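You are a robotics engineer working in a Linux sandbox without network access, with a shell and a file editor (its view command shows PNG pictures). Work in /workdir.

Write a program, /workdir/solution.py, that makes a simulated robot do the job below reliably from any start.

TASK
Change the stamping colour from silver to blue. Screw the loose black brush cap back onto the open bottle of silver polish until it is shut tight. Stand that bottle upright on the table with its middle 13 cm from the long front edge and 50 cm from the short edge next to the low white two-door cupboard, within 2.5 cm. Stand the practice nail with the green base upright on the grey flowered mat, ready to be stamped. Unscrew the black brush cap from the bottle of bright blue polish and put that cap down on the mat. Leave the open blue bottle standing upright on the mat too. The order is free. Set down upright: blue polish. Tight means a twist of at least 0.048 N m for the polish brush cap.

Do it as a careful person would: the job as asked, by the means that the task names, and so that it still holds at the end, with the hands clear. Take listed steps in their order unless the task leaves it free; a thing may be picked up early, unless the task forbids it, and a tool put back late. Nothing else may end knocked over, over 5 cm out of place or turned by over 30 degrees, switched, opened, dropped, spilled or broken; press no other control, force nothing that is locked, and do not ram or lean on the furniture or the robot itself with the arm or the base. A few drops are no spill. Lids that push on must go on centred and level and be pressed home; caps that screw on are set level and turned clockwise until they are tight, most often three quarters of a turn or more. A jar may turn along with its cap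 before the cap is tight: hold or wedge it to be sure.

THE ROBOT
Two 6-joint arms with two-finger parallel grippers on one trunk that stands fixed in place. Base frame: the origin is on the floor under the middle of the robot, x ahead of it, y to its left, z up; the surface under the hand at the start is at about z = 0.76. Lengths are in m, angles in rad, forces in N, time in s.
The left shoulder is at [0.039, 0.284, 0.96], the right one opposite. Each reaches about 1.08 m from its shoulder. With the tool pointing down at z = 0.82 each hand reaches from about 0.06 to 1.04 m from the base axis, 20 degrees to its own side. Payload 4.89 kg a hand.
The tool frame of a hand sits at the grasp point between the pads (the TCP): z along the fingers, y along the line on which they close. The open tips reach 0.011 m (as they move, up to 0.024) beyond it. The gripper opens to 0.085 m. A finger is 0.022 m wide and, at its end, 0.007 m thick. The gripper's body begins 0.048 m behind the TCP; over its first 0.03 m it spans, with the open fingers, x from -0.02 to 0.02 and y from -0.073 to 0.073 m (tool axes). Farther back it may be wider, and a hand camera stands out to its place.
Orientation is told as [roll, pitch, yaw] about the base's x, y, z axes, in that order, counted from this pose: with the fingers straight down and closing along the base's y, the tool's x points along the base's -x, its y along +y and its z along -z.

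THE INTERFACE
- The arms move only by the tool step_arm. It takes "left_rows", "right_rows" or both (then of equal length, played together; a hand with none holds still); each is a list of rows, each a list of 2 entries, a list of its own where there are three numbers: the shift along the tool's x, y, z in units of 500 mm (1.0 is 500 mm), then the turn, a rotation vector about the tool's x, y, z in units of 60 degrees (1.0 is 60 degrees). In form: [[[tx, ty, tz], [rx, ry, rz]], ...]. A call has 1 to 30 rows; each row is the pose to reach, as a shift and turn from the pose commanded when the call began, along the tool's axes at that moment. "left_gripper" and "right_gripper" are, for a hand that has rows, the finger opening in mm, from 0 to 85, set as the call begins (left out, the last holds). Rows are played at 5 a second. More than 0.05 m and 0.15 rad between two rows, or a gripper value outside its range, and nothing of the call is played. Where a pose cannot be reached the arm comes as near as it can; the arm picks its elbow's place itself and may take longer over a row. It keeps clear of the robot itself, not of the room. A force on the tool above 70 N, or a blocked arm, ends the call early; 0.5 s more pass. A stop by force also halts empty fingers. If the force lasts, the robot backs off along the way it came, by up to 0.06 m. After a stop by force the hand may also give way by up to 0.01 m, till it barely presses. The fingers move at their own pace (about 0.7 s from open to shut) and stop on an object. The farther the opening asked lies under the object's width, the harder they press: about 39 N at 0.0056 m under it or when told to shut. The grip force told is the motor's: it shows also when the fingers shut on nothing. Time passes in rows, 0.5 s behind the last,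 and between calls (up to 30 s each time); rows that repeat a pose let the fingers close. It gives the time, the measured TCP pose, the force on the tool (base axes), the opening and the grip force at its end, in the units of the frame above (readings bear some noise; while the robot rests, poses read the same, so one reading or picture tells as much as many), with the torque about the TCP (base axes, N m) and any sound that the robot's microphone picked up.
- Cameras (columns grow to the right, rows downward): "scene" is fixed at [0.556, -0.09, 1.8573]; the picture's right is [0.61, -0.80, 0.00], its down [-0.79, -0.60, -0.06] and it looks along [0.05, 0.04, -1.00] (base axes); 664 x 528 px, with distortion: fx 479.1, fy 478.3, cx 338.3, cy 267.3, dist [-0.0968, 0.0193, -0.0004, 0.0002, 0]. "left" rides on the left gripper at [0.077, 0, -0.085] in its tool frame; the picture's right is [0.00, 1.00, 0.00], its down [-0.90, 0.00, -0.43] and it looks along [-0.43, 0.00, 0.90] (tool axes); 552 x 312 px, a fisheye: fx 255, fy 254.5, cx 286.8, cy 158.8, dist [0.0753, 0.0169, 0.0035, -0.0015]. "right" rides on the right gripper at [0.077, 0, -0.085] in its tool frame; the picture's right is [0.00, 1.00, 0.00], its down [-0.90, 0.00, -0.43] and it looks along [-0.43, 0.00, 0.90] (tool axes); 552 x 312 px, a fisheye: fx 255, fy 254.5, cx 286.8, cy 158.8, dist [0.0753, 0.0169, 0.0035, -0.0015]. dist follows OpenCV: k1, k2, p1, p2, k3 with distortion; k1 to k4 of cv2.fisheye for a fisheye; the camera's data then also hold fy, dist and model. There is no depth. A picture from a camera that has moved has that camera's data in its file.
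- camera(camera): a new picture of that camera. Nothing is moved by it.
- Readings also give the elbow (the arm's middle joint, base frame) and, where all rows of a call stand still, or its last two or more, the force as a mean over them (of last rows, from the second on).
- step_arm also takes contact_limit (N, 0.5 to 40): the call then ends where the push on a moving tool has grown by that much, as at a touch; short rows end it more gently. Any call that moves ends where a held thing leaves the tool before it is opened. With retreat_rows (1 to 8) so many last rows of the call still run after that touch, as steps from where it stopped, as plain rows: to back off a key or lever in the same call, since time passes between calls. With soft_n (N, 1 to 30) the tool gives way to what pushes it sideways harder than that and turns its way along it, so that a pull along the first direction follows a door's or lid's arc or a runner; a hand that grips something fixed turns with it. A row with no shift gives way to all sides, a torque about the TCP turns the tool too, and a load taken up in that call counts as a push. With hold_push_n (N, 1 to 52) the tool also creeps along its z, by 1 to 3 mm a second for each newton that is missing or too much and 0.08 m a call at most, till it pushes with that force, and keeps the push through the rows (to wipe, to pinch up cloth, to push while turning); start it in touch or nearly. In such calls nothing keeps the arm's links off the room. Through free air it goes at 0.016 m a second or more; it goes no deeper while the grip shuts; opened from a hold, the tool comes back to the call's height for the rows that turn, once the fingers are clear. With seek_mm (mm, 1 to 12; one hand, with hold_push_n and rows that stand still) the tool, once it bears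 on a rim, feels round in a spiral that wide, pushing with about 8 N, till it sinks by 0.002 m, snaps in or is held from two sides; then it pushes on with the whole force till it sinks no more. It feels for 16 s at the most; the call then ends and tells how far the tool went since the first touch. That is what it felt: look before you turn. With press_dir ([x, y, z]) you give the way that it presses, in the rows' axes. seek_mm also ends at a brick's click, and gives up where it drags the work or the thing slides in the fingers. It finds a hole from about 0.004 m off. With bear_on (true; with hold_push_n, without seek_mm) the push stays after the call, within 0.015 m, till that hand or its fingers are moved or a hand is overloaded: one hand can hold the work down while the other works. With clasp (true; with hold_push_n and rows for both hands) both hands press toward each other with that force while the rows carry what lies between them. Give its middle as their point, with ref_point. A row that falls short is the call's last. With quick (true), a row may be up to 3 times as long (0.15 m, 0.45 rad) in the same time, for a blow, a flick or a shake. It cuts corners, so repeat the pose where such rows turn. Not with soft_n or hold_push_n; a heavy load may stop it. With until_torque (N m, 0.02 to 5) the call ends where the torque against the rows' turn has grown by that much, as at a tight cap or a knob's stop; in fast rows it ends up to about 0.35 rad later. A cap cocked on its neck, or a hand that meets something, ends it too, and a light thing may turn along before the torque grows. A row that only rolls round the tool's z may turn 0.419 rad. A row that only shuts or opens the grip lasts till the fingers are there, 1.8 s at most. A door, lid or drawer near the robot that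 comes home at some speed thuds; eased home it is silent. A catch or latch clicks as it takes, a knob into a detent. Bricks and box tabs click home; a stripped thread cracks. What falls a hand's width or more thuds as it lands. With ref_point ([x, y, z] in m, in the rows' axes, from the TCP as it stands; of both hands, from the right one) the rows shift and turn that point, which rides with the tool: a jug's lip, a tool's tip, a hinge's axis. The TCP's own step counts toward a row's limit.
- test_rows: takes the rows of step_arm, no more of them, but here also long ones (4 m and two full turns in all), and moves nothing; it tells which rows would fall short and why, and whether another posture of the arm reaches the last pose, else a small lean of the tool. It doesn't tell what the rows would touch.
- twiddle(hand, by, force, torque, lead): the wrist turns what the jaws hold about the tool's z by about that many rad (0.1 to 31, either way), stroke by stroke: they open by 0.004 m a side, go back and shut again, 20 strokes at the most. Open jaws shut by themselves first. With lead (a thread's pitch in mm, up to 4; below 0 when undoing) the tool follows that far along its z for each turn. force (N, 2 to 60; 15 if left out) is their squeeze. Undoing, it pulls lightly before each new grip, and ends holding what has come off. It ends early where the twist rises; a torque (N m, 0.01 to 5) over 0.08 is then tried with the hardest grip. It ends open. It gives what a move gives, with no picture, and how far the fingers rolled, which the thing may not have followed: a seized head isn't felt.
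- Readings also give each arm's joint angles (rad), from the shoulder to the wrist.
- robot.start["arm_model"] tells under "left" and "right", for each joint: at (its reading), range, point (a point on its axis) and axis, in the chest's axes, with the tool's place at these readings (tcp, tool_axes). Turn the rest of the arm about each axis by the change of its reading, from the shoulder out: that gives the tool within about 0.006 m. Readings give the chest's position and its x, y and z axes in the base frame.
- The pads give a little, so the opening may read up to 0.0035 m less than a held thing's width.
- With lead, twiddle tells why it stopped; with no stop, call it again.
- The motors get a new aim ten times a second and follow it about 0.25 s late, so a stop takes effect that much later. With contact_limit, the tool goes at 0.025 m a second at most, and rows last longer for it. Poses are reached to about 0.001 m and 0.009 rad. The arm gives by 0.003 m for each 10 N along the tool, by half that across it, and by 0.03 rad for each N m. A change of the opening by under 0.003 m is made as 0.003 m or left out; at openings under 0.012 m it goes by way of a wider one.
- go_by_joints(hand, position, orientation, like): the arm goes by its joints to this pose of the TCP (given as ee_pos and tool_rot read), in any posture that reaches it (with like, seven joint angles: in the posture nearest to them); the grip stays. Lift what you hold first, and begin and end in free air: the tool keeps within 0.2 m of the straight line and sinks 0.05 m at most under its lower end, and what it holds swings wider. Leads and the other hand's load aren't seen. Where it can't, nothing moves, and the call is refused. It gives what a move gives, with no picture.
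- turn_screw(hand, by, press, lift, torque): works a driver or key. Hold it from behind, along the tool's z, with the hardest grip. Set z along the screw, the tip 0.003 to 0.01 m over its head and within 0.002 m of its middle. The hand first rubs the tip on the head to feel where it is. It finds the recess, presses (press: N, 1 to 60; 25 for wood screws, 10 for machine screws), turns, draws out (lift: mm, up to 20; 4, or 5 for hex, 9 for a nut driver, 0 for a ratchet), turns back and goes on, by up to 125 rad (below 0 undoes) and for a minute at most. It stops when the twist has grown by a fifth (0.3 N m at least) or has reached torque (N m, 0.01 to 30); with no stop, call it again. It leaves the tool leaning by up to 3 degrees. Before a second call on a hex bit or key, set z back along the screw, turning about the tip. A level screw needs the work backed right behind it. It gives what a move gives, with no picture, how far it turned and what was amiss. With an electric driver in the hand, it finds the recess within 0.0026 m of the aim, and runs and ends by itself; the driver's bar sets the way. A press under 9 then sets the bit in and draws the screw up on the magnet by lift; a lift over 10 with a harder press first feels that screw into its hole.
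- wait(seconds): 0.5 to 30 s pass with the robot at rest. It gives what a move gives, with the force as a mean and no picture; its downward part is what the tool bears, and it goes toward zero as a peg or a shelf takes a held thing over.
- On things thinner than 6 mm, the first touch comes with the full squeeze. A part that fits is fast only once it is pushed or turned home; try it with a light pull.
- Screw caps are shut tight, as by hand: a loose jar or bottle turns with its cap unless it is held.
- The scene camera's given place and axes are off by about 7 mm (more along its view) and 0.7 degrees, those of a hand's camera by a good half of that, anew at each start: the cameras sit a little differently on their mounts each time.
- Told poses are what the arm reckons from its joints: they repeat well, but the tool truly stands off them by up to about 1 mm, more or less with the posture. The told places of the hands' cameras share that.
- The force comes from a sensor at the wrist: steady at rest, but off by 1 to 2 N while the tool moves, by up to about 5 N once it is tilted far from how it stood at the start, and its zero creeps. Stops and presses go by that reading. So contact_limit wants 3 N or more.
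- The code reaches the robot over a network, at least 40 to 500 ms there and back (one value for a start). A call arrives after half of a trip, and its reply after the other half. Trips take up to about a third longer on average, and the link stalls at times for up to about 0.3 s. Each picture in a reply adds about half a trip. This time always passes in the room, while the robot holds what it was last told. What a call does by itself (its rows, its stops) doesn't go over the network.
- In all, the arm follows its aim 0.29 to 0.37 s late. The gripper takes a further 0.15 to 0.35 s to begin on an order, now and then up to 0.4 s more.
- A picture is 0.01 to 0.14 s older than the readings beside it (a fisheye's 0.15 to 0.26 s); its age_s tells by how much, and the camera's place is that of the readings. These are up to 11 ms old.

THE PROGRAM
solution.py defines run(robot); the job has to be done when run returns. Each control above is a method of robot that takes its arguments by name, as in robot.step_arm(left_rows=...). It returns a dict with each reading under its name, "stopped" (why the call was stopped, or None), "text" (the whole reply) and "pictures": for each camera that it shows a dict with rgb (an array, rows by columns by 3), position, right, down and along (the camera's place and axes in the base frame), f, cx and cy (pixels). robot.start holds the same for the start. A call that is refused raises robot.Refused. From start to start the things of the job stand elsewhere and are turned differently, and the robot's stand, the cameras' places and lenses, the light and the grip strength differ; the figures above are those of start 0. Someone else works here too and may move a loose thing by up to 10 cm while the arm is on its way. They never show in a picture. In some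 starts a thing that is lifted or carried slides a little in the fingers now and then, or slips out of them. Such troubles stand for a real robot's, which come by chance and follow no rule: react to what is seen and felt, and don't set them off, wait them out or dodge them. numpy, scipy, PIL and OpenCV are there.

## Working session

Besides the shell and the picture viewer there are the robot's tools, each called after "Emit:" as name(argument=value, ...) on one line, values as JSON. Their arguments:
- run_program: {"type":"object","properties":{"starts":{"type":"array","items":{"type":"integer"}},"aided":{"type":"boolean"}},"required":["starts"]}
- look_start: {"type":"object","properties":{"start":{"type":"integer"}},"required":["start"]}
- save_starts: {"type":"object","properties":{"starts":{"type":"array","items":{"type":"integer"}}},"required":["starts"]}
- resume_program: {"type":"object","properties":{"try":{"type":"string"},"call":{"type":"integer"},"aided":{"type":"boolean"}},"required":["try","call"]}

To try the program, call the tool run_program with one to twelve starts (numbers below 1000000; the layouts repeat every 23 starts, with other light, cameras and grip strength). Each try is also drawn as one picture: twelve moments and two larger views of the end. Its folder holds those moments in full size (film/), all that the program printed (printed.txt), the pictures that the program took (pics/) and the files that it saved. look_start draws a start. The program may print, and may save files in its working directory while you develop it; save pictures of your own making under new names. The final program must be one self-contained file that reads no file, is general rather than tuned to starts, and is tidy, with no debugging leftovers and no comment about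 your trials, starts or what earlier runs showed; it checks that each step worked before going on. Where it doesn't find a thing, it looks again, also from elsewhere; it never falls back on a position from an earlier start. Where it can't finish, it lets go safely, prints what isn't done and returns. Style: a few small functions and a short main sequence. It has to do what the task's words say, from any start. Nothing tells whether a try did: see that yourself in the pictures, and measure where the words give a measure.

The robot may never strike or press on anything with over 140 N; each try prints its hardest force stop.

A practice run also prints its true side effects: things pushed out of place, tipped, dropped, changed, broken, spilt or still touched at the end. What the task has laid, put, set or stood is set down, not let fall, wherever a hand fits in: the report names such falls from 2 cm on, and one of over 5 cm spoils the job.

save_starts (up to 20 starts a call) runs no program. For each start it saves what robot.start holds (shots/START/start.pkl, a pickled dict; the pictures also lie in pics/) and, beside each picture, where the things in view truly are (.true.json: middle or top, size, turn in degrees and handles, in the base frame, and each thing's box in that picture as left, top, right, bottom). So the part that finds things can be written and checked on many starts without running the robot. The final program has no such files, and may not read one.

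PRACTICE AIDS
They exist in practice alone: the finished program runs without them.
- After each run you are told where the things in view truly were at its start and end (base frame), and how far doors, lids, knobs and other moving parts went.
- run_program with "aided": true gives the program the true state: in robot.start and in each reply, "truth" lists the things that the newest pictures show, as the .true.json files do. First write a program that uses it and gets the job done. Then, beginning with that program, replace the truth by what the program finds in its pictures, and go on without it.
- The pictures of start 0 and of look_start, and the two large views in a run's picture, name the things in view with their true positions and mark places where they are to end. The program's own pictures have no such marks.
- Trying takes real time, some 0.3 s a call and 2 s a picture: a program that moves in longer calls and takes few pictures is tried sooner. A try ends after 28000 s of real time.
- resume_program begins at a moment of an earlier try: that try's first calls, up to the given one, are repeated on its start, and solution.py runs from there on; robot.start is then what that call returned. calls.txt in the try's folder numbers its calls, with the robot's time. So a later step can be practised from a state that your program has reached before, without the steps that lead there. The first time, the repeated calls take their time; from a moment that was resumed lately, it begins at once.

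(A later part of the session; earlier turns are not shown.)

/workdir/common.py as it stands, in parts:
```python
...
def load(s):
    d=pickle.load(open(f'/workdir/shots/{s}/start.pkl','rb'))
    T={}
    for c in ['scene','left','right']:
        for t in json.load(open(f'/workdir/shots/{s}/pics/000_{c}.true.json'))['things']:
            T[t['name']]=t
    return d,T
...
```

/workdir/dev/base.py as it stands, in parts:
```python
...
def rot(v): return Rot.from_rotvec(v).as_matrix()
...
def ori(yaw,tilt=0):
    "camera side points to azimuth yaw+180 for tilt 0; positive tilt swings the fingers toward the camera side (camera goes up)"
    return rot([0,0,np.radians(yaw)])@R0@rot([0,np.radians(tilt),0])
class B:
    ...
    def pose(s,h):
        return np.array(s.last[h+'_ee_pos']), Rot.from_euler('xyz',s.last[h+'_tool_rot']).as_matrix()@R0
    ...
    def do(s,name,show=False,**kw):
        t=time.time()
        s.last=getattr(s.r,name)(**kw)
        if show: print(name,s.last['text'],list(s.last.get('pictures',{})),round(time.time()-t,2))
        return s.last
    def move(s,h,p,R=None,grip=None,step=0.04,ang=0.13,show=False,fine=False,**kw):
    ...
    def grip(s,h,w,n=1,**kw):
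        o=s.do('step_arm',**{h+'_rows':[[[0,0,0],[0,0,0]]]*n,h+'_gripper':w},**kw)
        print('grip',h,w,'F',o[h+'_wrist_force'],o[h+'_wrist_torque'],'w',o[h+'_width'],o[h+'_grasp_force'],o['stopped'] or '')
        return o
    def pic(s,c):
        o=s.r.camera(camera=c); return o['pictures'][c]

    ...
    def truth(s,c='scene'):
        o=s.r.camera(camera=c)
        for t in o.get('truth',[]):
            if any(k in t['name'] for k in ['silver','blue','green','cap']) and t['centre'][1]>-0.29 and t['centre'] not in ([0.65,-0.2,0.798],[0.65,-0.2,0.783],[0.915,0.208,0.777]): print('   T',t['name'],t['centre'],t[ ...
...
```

Emit:
resume_program(try="009_start23", call=111, aided=true)

```text
start 23: the program ran to its end; ended at 218 s after 18 calls; force stops 0; side effects: silver polish is still touched; picture: runs/010_start23/film.png
truly, at the start (base frame, m): silver stamping polish middle [0.531, -0.203, 0.783], turned -151.0 degrees; table front strip top [0.605, -0.05, 0.76], turned -90.0 degrees; practice nail on the green stand middle [0.915, 0.208, 0.777], turned -90.0 degrees; flowered work mat middle [0.898, -0.05, 0.761], turned -90.0 degrees; blue stamping polish middle [0.65, -0.2, 0.783], turned -90.0 degrees; polish brush cap middle [0.65, -0.2, 0.798], turned -90.0 degrees; polish brush cap middle [0.815, -0.365, 0.798], turned -101.0 degrees; white stamping polish middle [0.815, -0.365, 0.783], turned -101.0 degrees; sticky roll middle [0.69, 0.399, 0.783], turned to -0.0 degrees (shut 0.0, open 360.0); polish brush cap middle [0.875, -0.31, 0.798], turned -87.0 degrees; polish brush cap middle [0.82, -0.43, 0.798], turned -59.0 degrees; practice nail on the white stand middle [0.79, 0.12, 0.778], turned -95.0 degrees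; practice nail on the pink stand middle [0.8, 0.205, 0.777], turned -86.0 degrees; black stamping polish middle [0.875, -0.31, 0.783], turned -87.0 degrees; practice nail on the grey stand middle [0.783, 0.065, 0.778], turned -78.0 degrees; practice nail on the yellow stand middle [0.805, 0.265, 0.777], turned -68.0 degrees
truly, at the end (base frame, m): silver stamping polish middle [0.585, -0.049, 0.784], turned -170.0 degrees; table front strip top [0.605, -0.05, 0.76], turned -90.0 degrees; practice nail on the green stand middle [0.915, 0.208, 0.777], turned -90.0 degrees; flowered work mat middle [0.898, -0.05, 0.761], turned -90.0 degrees; blue stamping polish middle [0.65, -0.2, 0.783], turned -90.0 degrees; polish brush cap middle [0.585, -0.049, 0.801], turned -40.0 degrees; polish brush cap middle [0.65, -0.2, 0.798], turned -90.0 degrees; practice nail on the grey stand middle [0.783, 0.065, 0.778], turned -78.0 degrees; practice nail on the white stand middle [0.79, 0.12, 0.778], turned -95.0 degrees; penguin stamping plate middle [0.889, -0.038, 0.762], turned 126.0 degrees; practice nail on the black stand middle [0.85, 0.125, 0.778], turned -104.0 degrees; practice nail on the pink stand middle [0.8, 0.205, 0.777], turned -86.0 degrees; scraper card middle [0.899, -0.139, 0.762], turned -93.0 degrees; jelly stamper middle [0.92, 0.115, 0.784], turned -90.0 degrees; practice nail on the yellow stand middle [0.805, 0.265, 0.777], turned -68.0 degrees; paper towel middle [0.952, -0.154, 0.762], its own corners [[0.89, -0.11, 0.762], [0.931, -0.228, 0.762], [1.015, -0.199, 0.762], [0.974, -0.081, 0.762]], 100% lying open
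truly, parts that move: sticky roll turns from 0 (shut) to 360 (open) degrees: -0 at the start, -0 to -0 on the way, -0 at the end
move right [ 0.6447 -0.0699  0.8643] err [ 0.  -0.6 -0. ] 0.005 F [-4.3, 1.9, 1.6] [-0.1, -0.41, -0.04] w 0.0304 0.1 []
move right [ 0.5852 -0.049   0.9   ] err [ 0.4 -0.1  0.1] 0.004 F [-0.4, 0.3, 0.3] [-0.06, -0.06, 0.01] w 0.026 0.1 []
move right [ 0.5852 -0.049   0.865 ] err [ 0.  -0.5 -0.1] 0.002 F [-0.5, 0.5, 0.3] [-0.07, -0.04, -0.01] w 0.026 0.1 []
move right [ 0.5852 -0.049   0.836 ] err [0.  0.5 0.4] 0.002 F [-0.1, 0.8, 0.5] [-0.11, -0.01, 0.0] w 0.026 0.0 []
   T silver stamping polish [0.585, -0.049, 0.784] -170.0 0
   T polish brush cap [0.585, -0.049, 0.802] 160.0 0
twiddle {'by': 3, 'force': 15, 'lead': 2.5, 'torque': 0.07} the twist at the wrist rose to the torque asked for ['time: 159.3', 'fingers rolled: 1.082', 'strokes: 3', 'stopped: the twist at the wrist rose to the torque asked for'] [0.5845, -0.049, 0.8371] [0.007, -0.015, 0.056] [-0.8, -0.5, 0.1] [-0.01, -0.03, 0.04] 0.0244
   T silver stamping polish [0.585, -0.049, 0.784] -170.0 1
   T polish brush cap [0.585, -0.049, 0.802] 92.0 1
twiddle {'by': 12, 'force': 15, 'lead': 2.5, 'torque': 0.07} the twist at the wrist rose to the torque asked for ['time: 172.9', 'fingers rolled: 0.489', 'strokes: 2', 'stopped: the twist at the wrist rose to the torque asked for'] [0.5843, -0.0495, 0.8376] [0.023, -0.014, -0.492] [-1.1, -1.2, -0.6] [0.0, -0.08, -0.01] 0.0244
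   T silver stamping polish [0.585, -0.049, 0.784] -170.0 0
   T polish brush cap [0.585, -0.049, 0.802] 60.0 0
twiddle {'by': 3, 'force': 15, 'lead': 2.5, 'torque': 0.07} the force on the tool changed by as much as was asked; the commanded pose is now the measured one ['time: 217.4', 'stopped: the force on the tool changed by as much as was asked; the commanded pose is now the measured one', 'fingers rolled: 1.745', 'strokes: 2'] [0.5837, -0.0492, 0.8648] [0.023, -0.024, -0.085] [-0.6, 0.3, 1.2] [0.01, -0.02, 0.01] 0.0853
   T silver stamping polish [0.585, -0.049, 0.784] -170.0 1
   T polish brush cap [0.585, -0.049, 0.801] -40.0 1
```

```bash
cd /workdir; sed -n '112,122p' runs/010_start23/calls.txt | tr '\n' ';'; cat > dev/e3.py <<'EOF'
def run(robot):
    b=B(robot); h='right'; b.last=robot.wait(seconds=0.5)
    W=np.array([0.5852,-0.049,0.76]); b.v=False
    tot=0
    for k in range(5):
        b.move(h,W+0.076*Z,ori(70+75),fine=True)
        o=b.grip(h,13)
        out=[]
        for j in range(1,11):
            o=b.move(h,W+(0.076-0.0001*j)*Z,ori(145-15*j),ang=0.3)
            out.append((o['right_wrist_torque'][2],round(o['right_wrist_force'][2],1),o['left_wrist_torque'][2]))
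            ex=[l for l in o['text'].split('\n') if not l.startswith(('left','right','chest','time'))]
            if ex: print(j,ex)
        print(out)
        b.grip(h,24); b.truth()
EOF
cat dev/base.py dev/e3.py > solution.py
```

```text
112 134.7 s wait;113 135.9 s step_arm;114 136.0 s camera;115 139.8 s step_arm;116 140.7 s step_arm;117 141.7 s step_arm;118 142.6 s step_arm;119 144.9 s step_arm;120 145.1 s camera;121 159.3 s twiddle;122 159.4 s camera;
```

Emit:
resume_program(try="010_start23", call=119, aided=true)

```text
start 23: the program crashed; ended at 194 s after 38 calls; force stops 0; side effects: silver polish is still touched; silver polish/cap is still touched; picture: runs/011_start23/film.png
truly, at the start (base frame, m): silver stamping polish middle [0.531, -0.203, 0.783], turned -151.0 degrees; table front strip top [0.605, -0.05, 0.76], turned -90.0 degrees; practice nail on the green stand middle [0.915, 0.208, 0.777], turned -90.0 degrees; flowered work mat middle [0.898, -0.05, 0.761], turned -90.0 degrees; blue stamping polish middle [0.65, -0.2, 0.783], turned -90.0 degrees; polish brush cap middle [0.65, -0.2, 0.798], turned -90.0 degrees; polish brush cap middle [0.815, -0.365, 0.798], turned -101.0 degrees; white stamping polish middle [0.815, -0.365, 0.783], turned -101.0 degrees; sticky roll middle [0.69, 0.399, 0.783], turned to -0.0 degrees (shut 0.0, open 360.0); polish brush cap middle [0.875, -0.31, 0.798], turned -87.0 degrees; polish brush cap middle [0.82, -0.43, 0.798], turned -59.0 degrees; practice nail on the white stand middle [0.79, 0.12, 0.778], turned -95.0 degrees; practice nail on the pink stand middle [0.8, 0.205, 0.777], turned -86.0 degrees; black stamping polish middle [0.875, -0.31, 0.783], turned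 -87.0 degrees; practice nail on the grey stand middle [0.783, 0.065, 0.778], turned -78.0 degrees; practice nail on the yellow stand middle [0.805, 0.265, 0.777], turned -68.0 degrees
truly, at the end (base frame, m): silver stamping polish middle [0.585, -0.048, 0.784], turned -155.0 degrees; table front strip top [0.605, -0.05, 0.76], turned -90.0 degrees; practice nail on the green stand middle [0.915, 0.208, 0.777], turned -90.0 degrees; flowered work mat middle [0.898, -0.05, 0.761], turned -90.0 degrees; blue stamping polish middle [0.65, -0.2, 0.783], turned -90.0 degrees; polish brush cap middle [0.585, -0.048, 0.801], turned 35.0 degrees; polish brush cap middle [0.65, -0.2, 0.798], turned -90.0 degrees; practice nail on the grey stand middle [0.783, 0.065, 0.778], turned -78.0 degrees; practice nail on the white stand middle [0.79, 0.12, 0.778], turned -95.0 degrees; penguin stamping plate middle [0.889, -0.038, 0.762], turned 126.0 degrees; practice nail on the black stand middle [0.85, 0.125, 0.778], turned -104.0 degrees; practice nail on the pink stand middle [0.8, 0.205, 0.777], turned -86.0 degrees; scraper card middle [0.899, -0.139, 0.762], turned -93.0 degrees; jelly stamper middle [0.92, 0.115, 0.784], turned -90.0 degrees; practice nail on the yellow stand middle [0.805, 0.265, 0.777], turned -68.0 degrees; paper towel middle [0.952, -0.154, 0.762], its own corners [[0.89, -0.11, 0.762], [0.931, -0.228, 0.762], [1.015, -0.199, 0.762], [0.974, -0.081, 0.762]], 100% lying open
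truly, parts that move: sticky roll turns from 0 (shut) to 360 (open) degrees: -0 at the start, -0 to -0 on the way, -0 at the end
grip right 13 F [9.2, -4.6, 2.4] [0.22, 0.61, -0.61] w 0.0168 18.5 
[(0.01, 8.1, 0.1), (0.0, 8.0, 0.13), (-0.02, 10.9, 0.12), (0.0, 13.0, 0.12), (0.02, 15.9, 0.2), (0.02, 15.1, 0.24), (0.02, 14.7, 0.28), (0.03, 13.5, 0.31), (0.02, 12.7, 0.29), (0.62, 12.4, -0.24)]
grip right 24 F [-2.6, -0.7, -0.8] [-0.06, -0.15, 0.13] w 0.0239 0.1 
   T silver stamping polish [0.585, -0.049, 0.784] -164.0 1
   T polish brush cap [0.586, -0.049, 0.801] 6.0 1
grip right 13 F [7.3, -2.7, -0.1] [0.01, 0.48, -0.55] w 0.0168 18.6 
[(0.0, 0.0, 0.16), (0.0, -0.1, 0.18), (-0.01, 3.1, 0.19), (-0.01, 3.2, 0.18), (0.0, 5.5, 0.22), (0.01, 6.3, 0.21), (0.04, 8.5, 0.25), (0.02, 8.1, 0.28), (0.02, 8.9, 0.35), (0.7, 9.0, -0.29)]
grip right 24 F [-2.4, -0.3, -0.1] [-0.06, -0.12, 0.12] w 0.0235 0.0 
   T silver stamping polish [0.586, -0.047, 0.784] -155.0 1
   T polish brush cap [0.586, -0.047, 0.801] -91.0 1
grip right 13 F [2.0, -0.8, 1.8] [0.24, -0.07, -0.06] w 0.0168 18.3 
Traceback (most recent call last):
  File "solution.py", line 64, in run
    o=b.move(h,W+(0.076-0.0001*j)*Z,ori(145-15*j),ang=0.3)
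  File "solution.py", line 29, in move
    o=s.do('step_arm',show=show,**a,**kw)
  File "solution.py", line 21, in do
    s.last=getattr(s.r,name)(**kw)
           ~~~~~~~~~~~~~~~~~^^^^^^
Refused: row 1 steps farther than a row can; nothing moved
```

```bash
cd /workdir; cat > dev/e3.py <<'EOF'
def run(robot):
    b=B(robot); h='right'; b.last=robot.wait(seconds=0.5)
    W=np.array([0.5852,-0.049,0.76]); b.v=False
    tot=0
    for k in range(11):
        b.move(h,W+0.076*Z,ori(70+45),fine=True)
        o=b.grip(h,13)
        out=[]
        for j in range(1,7):
            o=b.move(h,W+(0.076-0.00005*j)*Z,ori(115-15*j),ang=0.13)
            out.append('%.2f/%.0f/%.2f'%(o['right_wrist_torque'][2],o['right_wrist_force'][2],o['left_wrist_torque'][2]))
            ex=[l for l in o['text'].split('\n') if not l.startswith(('left','right','chest','time'))]
            if ex: print(j,ex)
        print(*out)
        b.do('step_arm',right_rows=[[[0,0,0],[0,0,0]]],right_gripper=24); b.truth()
EOF
cat dev/base.py dev/e3.py > solution.py
```

```text
(no output)
```

Emit:
resume_program(try="010_start23", call=119, aided=true)

```text
start 23: the program ran to its end; ended at 322 s after 130 calls; force stops 0; side effects: silver polish is still touched; picture: runs/012_start23/film.png
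truly, at the start (base frame, m): silver stamping polish middle [0.531, -0.203, 0.783], turned -151.0 degrees; table front strip top [0.605, -0.05, 0.76], turned -90.0 degrees; practice nail on the green stand middle [0.915, 0.208, 0.777], turned -90.0 degrees; flowered work mat middle [0.898, -0.05, 0.761], turned -90.0 degrees; blue stamping polish middle [0.65, -0.2, 0.783], turned -90.0 degrees; polish brush cap middle [0.65, -0.2, 0.798], turned -90.0 degrees; polish brush cap middle [0.815, -0.365, 0.798], turned -101.0 degrees; white stamping polish middle [0.815, -0.365, 0.783], turned -101.0 degrees; sticky roll middle [0.69, 0.399, 0.783], turned to -0.0 degrees (shut 0.0, open 360.0); polish brush cap middle [0.875, -0.31, 0.798], turned -87.0 degrees; polish brush cap middle [0.82, -0.43, 0.798], turned -59.0 degrees; practice nail on the white stand middle [0.79, 0.12, 0.778], turned -95.0 degrees; practice nail on the pink stand middle [0.8, 0.205, 0.777], turned -86.0 degrees; black stamping polish middle [0.875, -0.31, 0.783], turned -87.0 degrees; practice nail on the grey stand middle [0.783, 0.065, 0.778], turned -78.0 degrees; practice nail on the yellow stand middle [0.805, 0.265, 0.777], turned -68.0 degrees
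truly, at the end (base frame, m): silver stamping polish middle [0.585, -0.049, 0.784], turned -171.0 degrees; table front strip top [0.605, -0.05, 0.76], turned -90.0 degrees; practice nail on the green stand middle [0.915, 0.208, 0.777], turned -90.0 degrees; flowered work mat middle [0.898, -0.05, 0.761], turned -90.0 degrees; blue stamping polish middle [0.65, -0.2, 0.783], turned -90.0 degrees; polish brush cap middle [0.585, -0.049, 0.798], turned -20.0 degrees; polish brush cap middle [0.65, -0.2, 0.798], turned -90.0 degrees; practice nail on the grey stand middle [0.783, 0.065, 0.778], turned -78.0 degrees; practice nail on the white stand middle [0.79, 0.12, 0.778], turned -95.0 degrees; penguin stamping plate middle [0.889, -0.038, 0.762], turned 126.0 degrees; practice nail on the black stand middle [0.85, 0.125, 0.778], turned -104.0 degrees; practice nail on the pink stand middle [0.8, 0.205, 0.777], turned -86.0 degrees; scraper card middle [0.899, -0.139, 0.762], turned -93.0 degrees; jelly stamper middle [0.92, 0.115, 0.784], turned -90.0 degrees; practice nail on the yellow stand middle [0.805, 0.265, 0.777], turned -68.0 degrees; paper towel middle [0.952, -0.154, 0.762], its own corners [[0.89, -0.11, 0.762], [0.931, -0.228, 0.762], [1.015, -0.199, 0.762], [0.974, -0.081, 0.762]], 100% lying open
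truly, parts that move: sticky roll turns from 0 (shut) to 360 (open) degrees: -0 at the start, -0 to -0 on the way, -0 at the end
9.0 
-0.01/3/0.19 0.00/6/0.20 -0.01/7/0.21 0.00/7/0.22 -0.01/9/0.22 0.02/9/0.23
   T silver stamping polish [0.585, -0.049, 0.784] -170.0 0
   T polish brush cap [0.585, -0.049, 0.801] -20.0 0
grip right 13 F [-2.8, 0.1, 0.2] [-0.03, 0.03, -0.01] w 0.0155 19.3 
0.00/0/0.20 0.00/-0/0.23 0.00/-0/0.20 0.00/0/0.24 0.00/-0/0.19 0.01/0/0.25
   T silver stamping polish [0.585, -0.049, 0.784] -170.0 0
   T polish brush cap [0.585, -0.049, 0.8] -111.0 0
grip right 13 F [-2.6, 0.4, 0.2] [-0.06, 0.02, 0.0] w 0.0155 18.8 
-0.01/2/0.25 0.01/6/0.27 0.01/6/0.27 0.01/5/0.29 0.02/9/0.25 0.01/8/0.30
   T silver stamping polish [0.585, -0.049, 0.784] -170.0 0
   T polish brush cap [0.585, -0.049, 0.799] 159.0 0
grip right 13 F [-2.6, 0.5, 0.2] [-0.07, 0.06, -0.03] w 0.0155 18.6 
0.00/-0/0.21 0.00/0/0.20 -0.01/0/0.20 0.01/-0/0.26 0.00/-1/0.25 0.02/-0/0.24
   T silver stamping polish [0.585, -0.049, 0.784] -170.0 0
   T polish brush cap [0.585, -0.049, 0.799] 69.0 0
grip right 13 F [-0.2, 0.4, 0.0] [-0.07, -0.14, -0.02] w 0.0155 18.6 
0.00/0/0.19 -0.01/-0/0.19 0.02/-0/0.19 -0.01/-0/0.18 0.05/0/0.16 0.11/0/0.13
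   T silver stamping polish [0.585, -0.049, 0.784] -170.0 0
   T polish brush cap [0.585, -0.049, 0.798] -20.0 0
grip right 13 F [0.2, 0.0, -0.4] [-0.03, 0.02, 0.0] w 0.0155 19.7 
0.19/3/0.02 0.08/3/0.12 0.15/3/0.10 0.19/2/0.08 0.10/2/0.12 0.15/3/0.11
   T silver stamping polish [0.585, -0.049, 0.784] -170.0 0
   T polish brush cap [0.585, -0.049, 0.798] -20.0 0
grip right 13 F [-0.6, 0.4, -0.1] [-0.09, -0.04, -0.02] w 0.0155 18.7 
0.20/-0/0.04 0.08/-0/0.16 0.17/-0/0.10 0.18/-0/0.04 0.09/-0/0.17 0.13/0/0.09
   T silver stamping polish [0.585, -0.049, 0.784] -170.0 0
   T polish brush cap [0.585, -0.049, 0.798] -20.0 0
grip right 13 F [-2.4, 0.2, -0.2] [-0.18, 0.11, -0.03] w 0.0155 18.9 
0.18/0/0.11 0.09/1/0.17 0.12/0/0.18 0.19/-0/0.11 0.09/-0/0.17 0.13/0/0.10
   T silver stamping polish [0.585, -0.049, 0.784] -170.0 0
   T polish brush cap [0.585, -0.049, 0.798] -20.0 0
grip right 13 F [-2.4, 0.6, -0.1] [-0.1, 0.05, -0.01] w 0.0155 18.4 
0.18/2/0.08 0.10/3/0.16 0.15/3/0.09 0.19/3/0.07 0.10/3/0.18 0.14/0/0.05
   T silver stamping polish [0.585, -0.049, 0.784] -170.0 0
   T polish brush cap [0.585, -0.049, 0.798] -20.0 0
grip right 13 F [-0.6, -0.7, -0.5] [-0.16, 0.05, 0.08] w 0.0155 19.4 
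0.23/-0/0.00 0.06/0/0.19 0.14/3/0.07 0.20/3/0.05 0.10/2/0.11 0.14/0/0.08
   T silver stamping polish [0.585, -0.049, 0.784] -171.0 1
   T polish brush cap [0.585, -0.049, 0.798] -20.0 1
```

```bash
cd /workdir; r=$(ls runs | tail -1); head -14 runs/$r/printed.txt
```

```text
grip right 13 F [-1.0, 0.3, 0.1] [-0.2, 0.07, -0.01] w 0.0155 18.8 
0.00/3/0.22 0.01/3/0.22 0.00/3/0.21 -0.01/2/0.22 0.02/3/0.22 -0.01/4/0.20
   T silver stamping polish [0.585, -0.049, 0.784] -170.0 0
   T polish brush cap [0.585, -0.049, 0.802] 70.0 0
grip right 13 F [0.1, 0.7, 0.0] [-0.1, 0.01, -0.02] w 0.0155 19.0 
-0.01/3/0.19 0.00/6/0.20 -0.01/7/0.21 0.00/7/0.22 -0.01/9/0.22 0.02/9/0.23
   T silver stamping polish [0.585, -0.049, 0.784] -170.0 0
   T polish brush cap [0.585, -0.049, 0.801] -20.0 0
grip right 13 F [-2.8, 0.1, 0.2] [-0.03, 0.03, -0.01] w 0.0155 19.3 
0.00/0/0.20 0.00/-0/0.23 0.00/-0/0.20 0.00/0/0.24 0.00/-0/0.19 0.01/0/0.25
   T silver stamping polish [0.585, -0.049, 0.784] -170.0 0
   T polish brush cap [0.585, -0.049, 0.8] -111.0 0
grip right 13 F [-2.6, 0.4, 0.2] [-0.06, 0.02, 0.0] w 0.0155 18.8 
-0.01/2/0.25 0.01/6/0.27 0.01/6/0.27 0.01/5/0.29 0.02/9/0.25 0.01/8/0.30
```

```bash
cd /workdir; tail -1 runs/012_start23/calls.txt; cat > dev/e3.py <<'EOF'
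def run(robot):
    b=B(robot); h='right'; b.last=robot.wait(seconds=0.5)
    W=np.array([0.5852,-0.049,0.76]); b.v=False
    for k in range(7):
        b.move(h,W+0.076*Z,ori(70-45),fine=True)
        b.do('step_arm',right_rows=[[[0,0,0],[0,0,0]]],right_gripper=13)
        out=[]
        for j in ((1,2,3,6) if k==0 else (3,6)):
            o=b.move(h,W+(0.076+0.00012*j)*Z,ori(25+15*j),ang=0.13)
            out.append('%.2f/%.0f'%(o['right_wrist_torque'][2],o['right_wrist_force'][2]))
        if k>=4:
            o=b.move(h,W+0.079*Z,step=0.001,contact_limit=4); out+=['pull',o['right_wrist_force'][2],o['right_ee_pos'][2],bool(o['stopped'])]
            o=b.move(h,W+0.0767*Z)
        print(*out)
        b.do('step_arm',right_rows=[[[0,0,0],[0,0,0]]],right_gripper=24); b.truth()
    b.v=True
    b.move(h,W+0.14*Z,ori(70),grip=35)
    R=ori(-20,60); C=W+0.056*Z; P=C-R@np.array([0,0,0.016])
    b.move(h,P-0.05*R[:,2]+0.03*Z,R)
    b.move(h,P,R,step=0.01,fine=True); b.pic('left')
    b.grip(h,11); 
    b.move(h,P+0.05*Z,R,step=0.004,contact_limit=4); b.truth()
    b.move(h,[0.72,-0.08,0.88],ori(0))
    R=ori(10,-30); P=np.array([0.80,-0.03,0.769])-R@np.array([0,0,0.016])
    b.move(h,P+0.012*Z,R)
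    b.move(h,P-0.003*Z,R,step=0.001,contact_limit=3); b.truth()
    b.grip(h,20); b.truth(); b.grip(h,30)
    b.move(h,P+0.06*Z,R); b.truth(); robot.wait(seconds=10); b.truth()
EOF
cat dev/base.py dev/e3.py > solution.py
```

```text
249 322.4 s camera
```

Emit:
resume_program(try="012_start23", call=249, aided=true)

```text
start 23: the program ran to its end; ended at 460 s after 85 calls; force stops 0; side effects: silver polish is still touched; picture: runs/013_start23/film.png
truly, at the start (base frame, m): silver stamping polish middle [0.531, -0.203, 0.783], turned -151.0 degrees; table front strip top [0.605, -0.05, 0.76], turned -90.0 degrees; practice nail on the green stand middle [0.915, 0.208, 0.777], turned -90.0 degrees; flowered work mat middle [0.898, -0.05, 0.761], turned -90.0 degrees; blue stamping polish middle [0.65, -0.2, 0.783], turned -90.0 degrees; polish brush cap middle [0.65, -0.2, 0.798], turned -90.0 degrees; polish brush cap middle [0.815, -0.365, 0.798], turned -101.0 degrees; white stamping polish middle [0.815, -0.365, 0.783], turned -101.0 degrees; sticky roll middle [0.69, 0.399, 0.783], turned to -0.0 degrees (shut 0.0, open 360.0); polish brush cap middle [0.875, -0.31, 0.798], turned -87.0 degrees; polish brush cap middle [0.82, -0.43, 0.798], turned -59.0 degrees; practice nail on the white stand middle [0.79, 0.12, 0.778], turned -95.0 degrees; practice nail on the pink stand middle [0.8, 0.205, 0.777], turned -86.0 degrees; black stamping polish middle [0.875, -0.31, 0.783], turned -87.0 degrees; practice nail on the grey stand middle [0.783, 0.065, 0.778], turned -78.0 degrees; practice nail on the yellow stand middle [0.805, 0.265, 0.777], turned -68.0 degrees
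truly, at the end (base frame, m): silver stamping polish middle [0.586, -0.05, 0.785], turned -170.0 degrees; practice nail on the green stand middle [0.915, 0.208, 0.777], turned -90.0 degrees; flowered work mat middle [0.898, -0.05, 0.761], turned -90.0 degrees; blue stamping polish middle [0.65, -0.2, 0.783], turned -90.0 degrees; polish brush cap middle [0.815, -0.029, 0.769], turned -80.0 degrees; practice nail on the grey stand middle [0.783, 0.065, 0.778], turned -78.0 degrees; penguin stamping plate middle [0.889, -0.038, 0.762], turned 126.0 degrees; practice nail on the white stand middle [0.79, 0.12, 0.778], turned -95.0 degrees; scraper card middle [0.899, -0.139, 0.762], turned -93.0 degrees; polish brush cap middle [0.65, -0.2, 0.798], turned -90.0 degrees; practice nail on the black stand middle [0.85, 0.125, 0.778], turned -104.0 degrees; jelly stamper head middle [0.92, 0.115, 0.813], slid to -0.0 (shut 0.0, open 0.004); jelly stamper middle [0.92, 0.115, 0.784], turned -90.0 degrees; paper towel middle [0.952, -0.154, 0.762], its own corners [[0.89, -0.11, 0.762], [0.931, -0.228, 0.762], [1.015, -0.199, 0.762], [0.974, -0.081, 0.762]], 100% lying open; practice nail on the pink stand middle [0.8, 0.205, 0.777], turned -86.0 degrees; polish brush cap middle [0.875, -0.31, 0.798], turned -87.0 degrees
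truly, parts that move: sticky roll turns from 0 (shut) to 360 (open) degrees: -0 at the start, -0 to -0 on the way, -0 at the end; jelly stamper head slides from 0 (shut) to 4 (open) mm: -0 at the start, -0 to -0 on the way, -0 at the end
 [0.585, -0.049, 0.799] 159.0 0
-0.03/0 -0.03/0
   T silver stamping polish [0.585, -0.049, 0.784] -170.0 0
   T polish brush cap [0.585, -0.049, 0.8] -110.0 0
-0.03/0 -0.02/0
   T silver stamping polish [0.585, -0.049, 0.784] -170.0 0
   T polish brush cap [0.585, -0.049, 0.801] -21.0 0
-0.01/2 -0.04/5 pull 0.4 0.8373 False
   T silver stamping polish [0.585, -0.049, 0.784] -170.0 0
   T polish brush cap [0.585, -0.049, 0.802] 70.0 0
0.00/0 -0.02/-1 pull -0.5 0.8376 True
   T silver stamping polish [0.586, -0.05, 0.785] -170.0 0
   T polish brush cap [0.586, -0.05, 0.804] 159.0 0
-0.01/-0 0.01/-0 pull -0.4 0.8383 False
   T silver stamping polish [0.586, -0.05, 0.785] -170.0 0
   T polish brush cap [0.586, -0.05, 0.803] -111.0 0
move right [ 0.5852 -0.049   0.9   ] err [-0.2 -0.3 -0.4] 0.006 F [-0.4, 0.7, -0.5] [-0.13, -0.05, 0.0] w 0.0349 0.0 []
move right [ 0.6389 -0.0685  0.879 ] err [-0.6  0.   0.9] 0.008 F [-3.4, 1.5, 2.0] [-0.13, -0.39, -0.07] w 0.0349 0.0 []
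move right [ 0.5982 -0.0537  0.824 ] err [-0.1  0.1  0.5] 0.006 F [-3.0, 1.4, 1.4] [-0.12, -0.31, -0.05] w 0.0349 0.1 []
grip right 11 F [-3.2, 1.4, 1.2] [-0.12, -0.29, -0.02] w 0.0155 19.2 
move right [ 0.5982 -0.0537  0.874 ] err [ 0.2 -0.3  0.1] 0.005 F [-3.9, 1.1, 1.0] [-0.04, -0.35, -0.12] w 0.0155 19.6 []
   T silver stamping polish [0.586, -0.05, 0.785] -170.0 0
   T polish brush cap [0.586, -0.05, 0.853] -111.0 1
move right [ 0.72 -0.08  0.88] err [ 0.  -0.1 -0.3] 0.007 F [-0.5, 1.2, 0.1] [-0.2, -0.05, 0.0] w 0.0155 19.9 []
move right [ 0.7921 -0.0314  0.7949] err [ 0.6 -0.3  0.1] 0.008 F [0.8, 1.9, -0.5] [-0.25, 0.06, -0.1] w 0.0155 19.4 []
move right [ 0.7921 -0.0314  0.7799] err [-0.2 -0.3  6.6] 0.005 F [1.4, 1.6, 0.1] [-0.18, 0.13, -0.11] w 0.0155 19.7 ['stopped in row 12 (right hand): TOUCH']
   T silver stamping polish [0.586, -0.05, 0.785] -170.0 0
   T polish brush cap [0.814, -0.029, 0.774] -80.0 94
grip right 20 F [1.3, 1.5, -0.4] [-0.16, 0.14, -0.1] w 0.0199 0.0 
   T silver stamping polish [0.586, -0.05, 0.785] -170.0 0
   T polish brush cap [0.815, -0.029, 0.769] -80.0 90
grip right 30 F [1.5, 1.6, -0.7] [-0.2, 0.15, -0.09] w 0.03 0.2 
move right [ 0.7921 -0.0314  0.8429] err [-0.  -0.  -0.8] 0.005 F [1.1, 2.0, -1.2] [-0.24, 0.06, -0.13] w 0.03 0.0 []
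   T silver stamping polish [0.586, -0.05, 0.785] -170.0 0
   T polish brush cap [0.815, -0.029, 0.769] -80.0 90
   T silver stamping polish [0.586, -0.05, 0.785] -170.0 0
   T polish brush cap [0.815, -0.029, 0.769] -80.0 90
```

```bash
cd /workdir; r=$(ls runs | tail -1); grep -v 'T silver' runs/$r/printed.txt | head -16
```

```text
-0.07/3 -0.03/4 -0.03/7 -0.03/9
   T polish brush cap [0.585, -0.049, 0.799] 70.0 0
-0.02/-0 0.00/0
   T polish brush cap [0.585, -0.049, 0.799] 159.0 0
-0.03/0 -0.03/0
   T polish brush cap [0.585, -0.049, 0.8] -110.0 0
-0.03/0 -0.02/0
   T polish brush cap [0.585, -0.049, 0.801] -21.0 0
-0.01/2 -0.04/5 pull 0.4 0.8373 False
   T polish brush cap [0.585, -0.049, 0.802] 70.0 0
0.00/0 -0.02/-1 pull -0.5 0.8376 True
   T polish brush cap [0.586, -0.05, 0.804] 159.0 0
-0.01/-0 0.01/-0 pull -0.4 0.8383 False
   T polish brush cap [0.586, -0.05, 0.803] -111.0 0
move right [ 0.5852 -0.049   0.9   ] err [-0.2 -0.3 -0.4] 0.006 F [-0.4, 0.7, -0.5] [-0.13, -0.05, 0.0] w 0.0349 0.0 []
move right [ 0.6389 -0.0685  0.879 ] err [-0.6  0.   0.9] 0.008 F [-3.4, 1.5, 2.0] [-0.13, -0.39, -0.07] w 0.0349 0.0 []
```

```bash
cd /workdir; python3 -c "
from common import *
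def ray(cam,uv):
    p=cv2.undistortPoints(np.array([[uv]],float),np.array([[cam['f'],0,cam['cx']],[0,cam['fy'],cam['cy']],[0,0,1]]),cam['dist'])[0,0]
    d=cam['right']*p[0]+cam['down']*p[1]+cam['along']; return d/np.linalg.norm(d)
A=np.zeros((3,3));b=np.zeros(3)
for s,uv in [(0,(632,48)),(1,(78,450)),(2,(140,468)),(3,(104,470)),(4,(140,480))]:
    d,T=load(s); c=d['pictures']['scene']; r=ray(c,uv); o=c['position']-np.array(T['flowered work mat']['centre']); M=np.eye(3)-np.outer(r,r); A+=M;b+=M@o
print('lamp rel. mat',np.linalg.solve(A,b))
"
cat > dev/e4.py <<'EOF'
def run(robot):
    b=B(robot); b.v=False
    T={t['name']:t for t in robot.start['truth']}
    def both(x,y,z,yaw,tilt):
        rows={}
        for h,sg in (('left',1),('right',-1)):
            rows[h]=b.rows(h,[x,sg*y,z],ori(-sg*yaw,tilt))
        n=max(len(r) for r in rows.values())
        b.do('step_arm',**{h+'_rows':r+[r[-1]]*(n-len(r)) for h,r in rows.items()})
        for h in rows:
            p,R=b.pose(h); print(h,p); P.append((h,b.pic(h),p,R,b.last[h+'_width'],'survey'))
    P=[]
    both(0.50,0.25,1.02,0,0)
    both(0.66,0.18,0.98,0,0)
    both(0.82,0.16,0.96,0,-20)
    both(0.80,0.16,0.92,80,-10)
    both(0.5,0.4,1.0,0,0)
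    P.append(('scene',b.pic('scene'),None,None,None,'survey'))
    o=robot.camera(camera='scene'); T.update({t['name']:t for t in o['truth']})
    m=np.array(T['flowered work mat']['centre'])
    for name,h,c in [('silver',None,T['silver stamping polish']['centre']),('blue','right',T['blue stamping polish']['centre']),('cap','right',m+[-0.017,-0.019,0]),('nail','left',T['practice nail on the green stand']['centre'])]:
        c=np.array([c[0],c[1],0.76]); h=h or ('left' if c[1]>0 else 'right')
        tl=-20 if name in('cap','nail') else 0
        for yaw,z in ((0,0.16),(50,0.11),(-50,0.11)):
            R=ori(0,tl)@rot([0,0,-np.radians(yaw)])
            b.move(h,c-z*R[:,2],R); p,R=b.pose(h); P.append((h,b.pic(h),p,R,b.last[h+'_width'],name))
        b.move(h,[0.5,0.4 if h=='left' else -0.4,1.0],ori(0))
    pickle.dump((P,T),open('data.pkl','wb'))
EOF
cat dev/base.py dev/e4.py > solution.py; ls runs/013_start23
```

```text
lamp rel. mat [ 0.13494933 -0.15166039  0.54043663]
calls.txt
film
film.png
pics
printed.txt
solution.py
```

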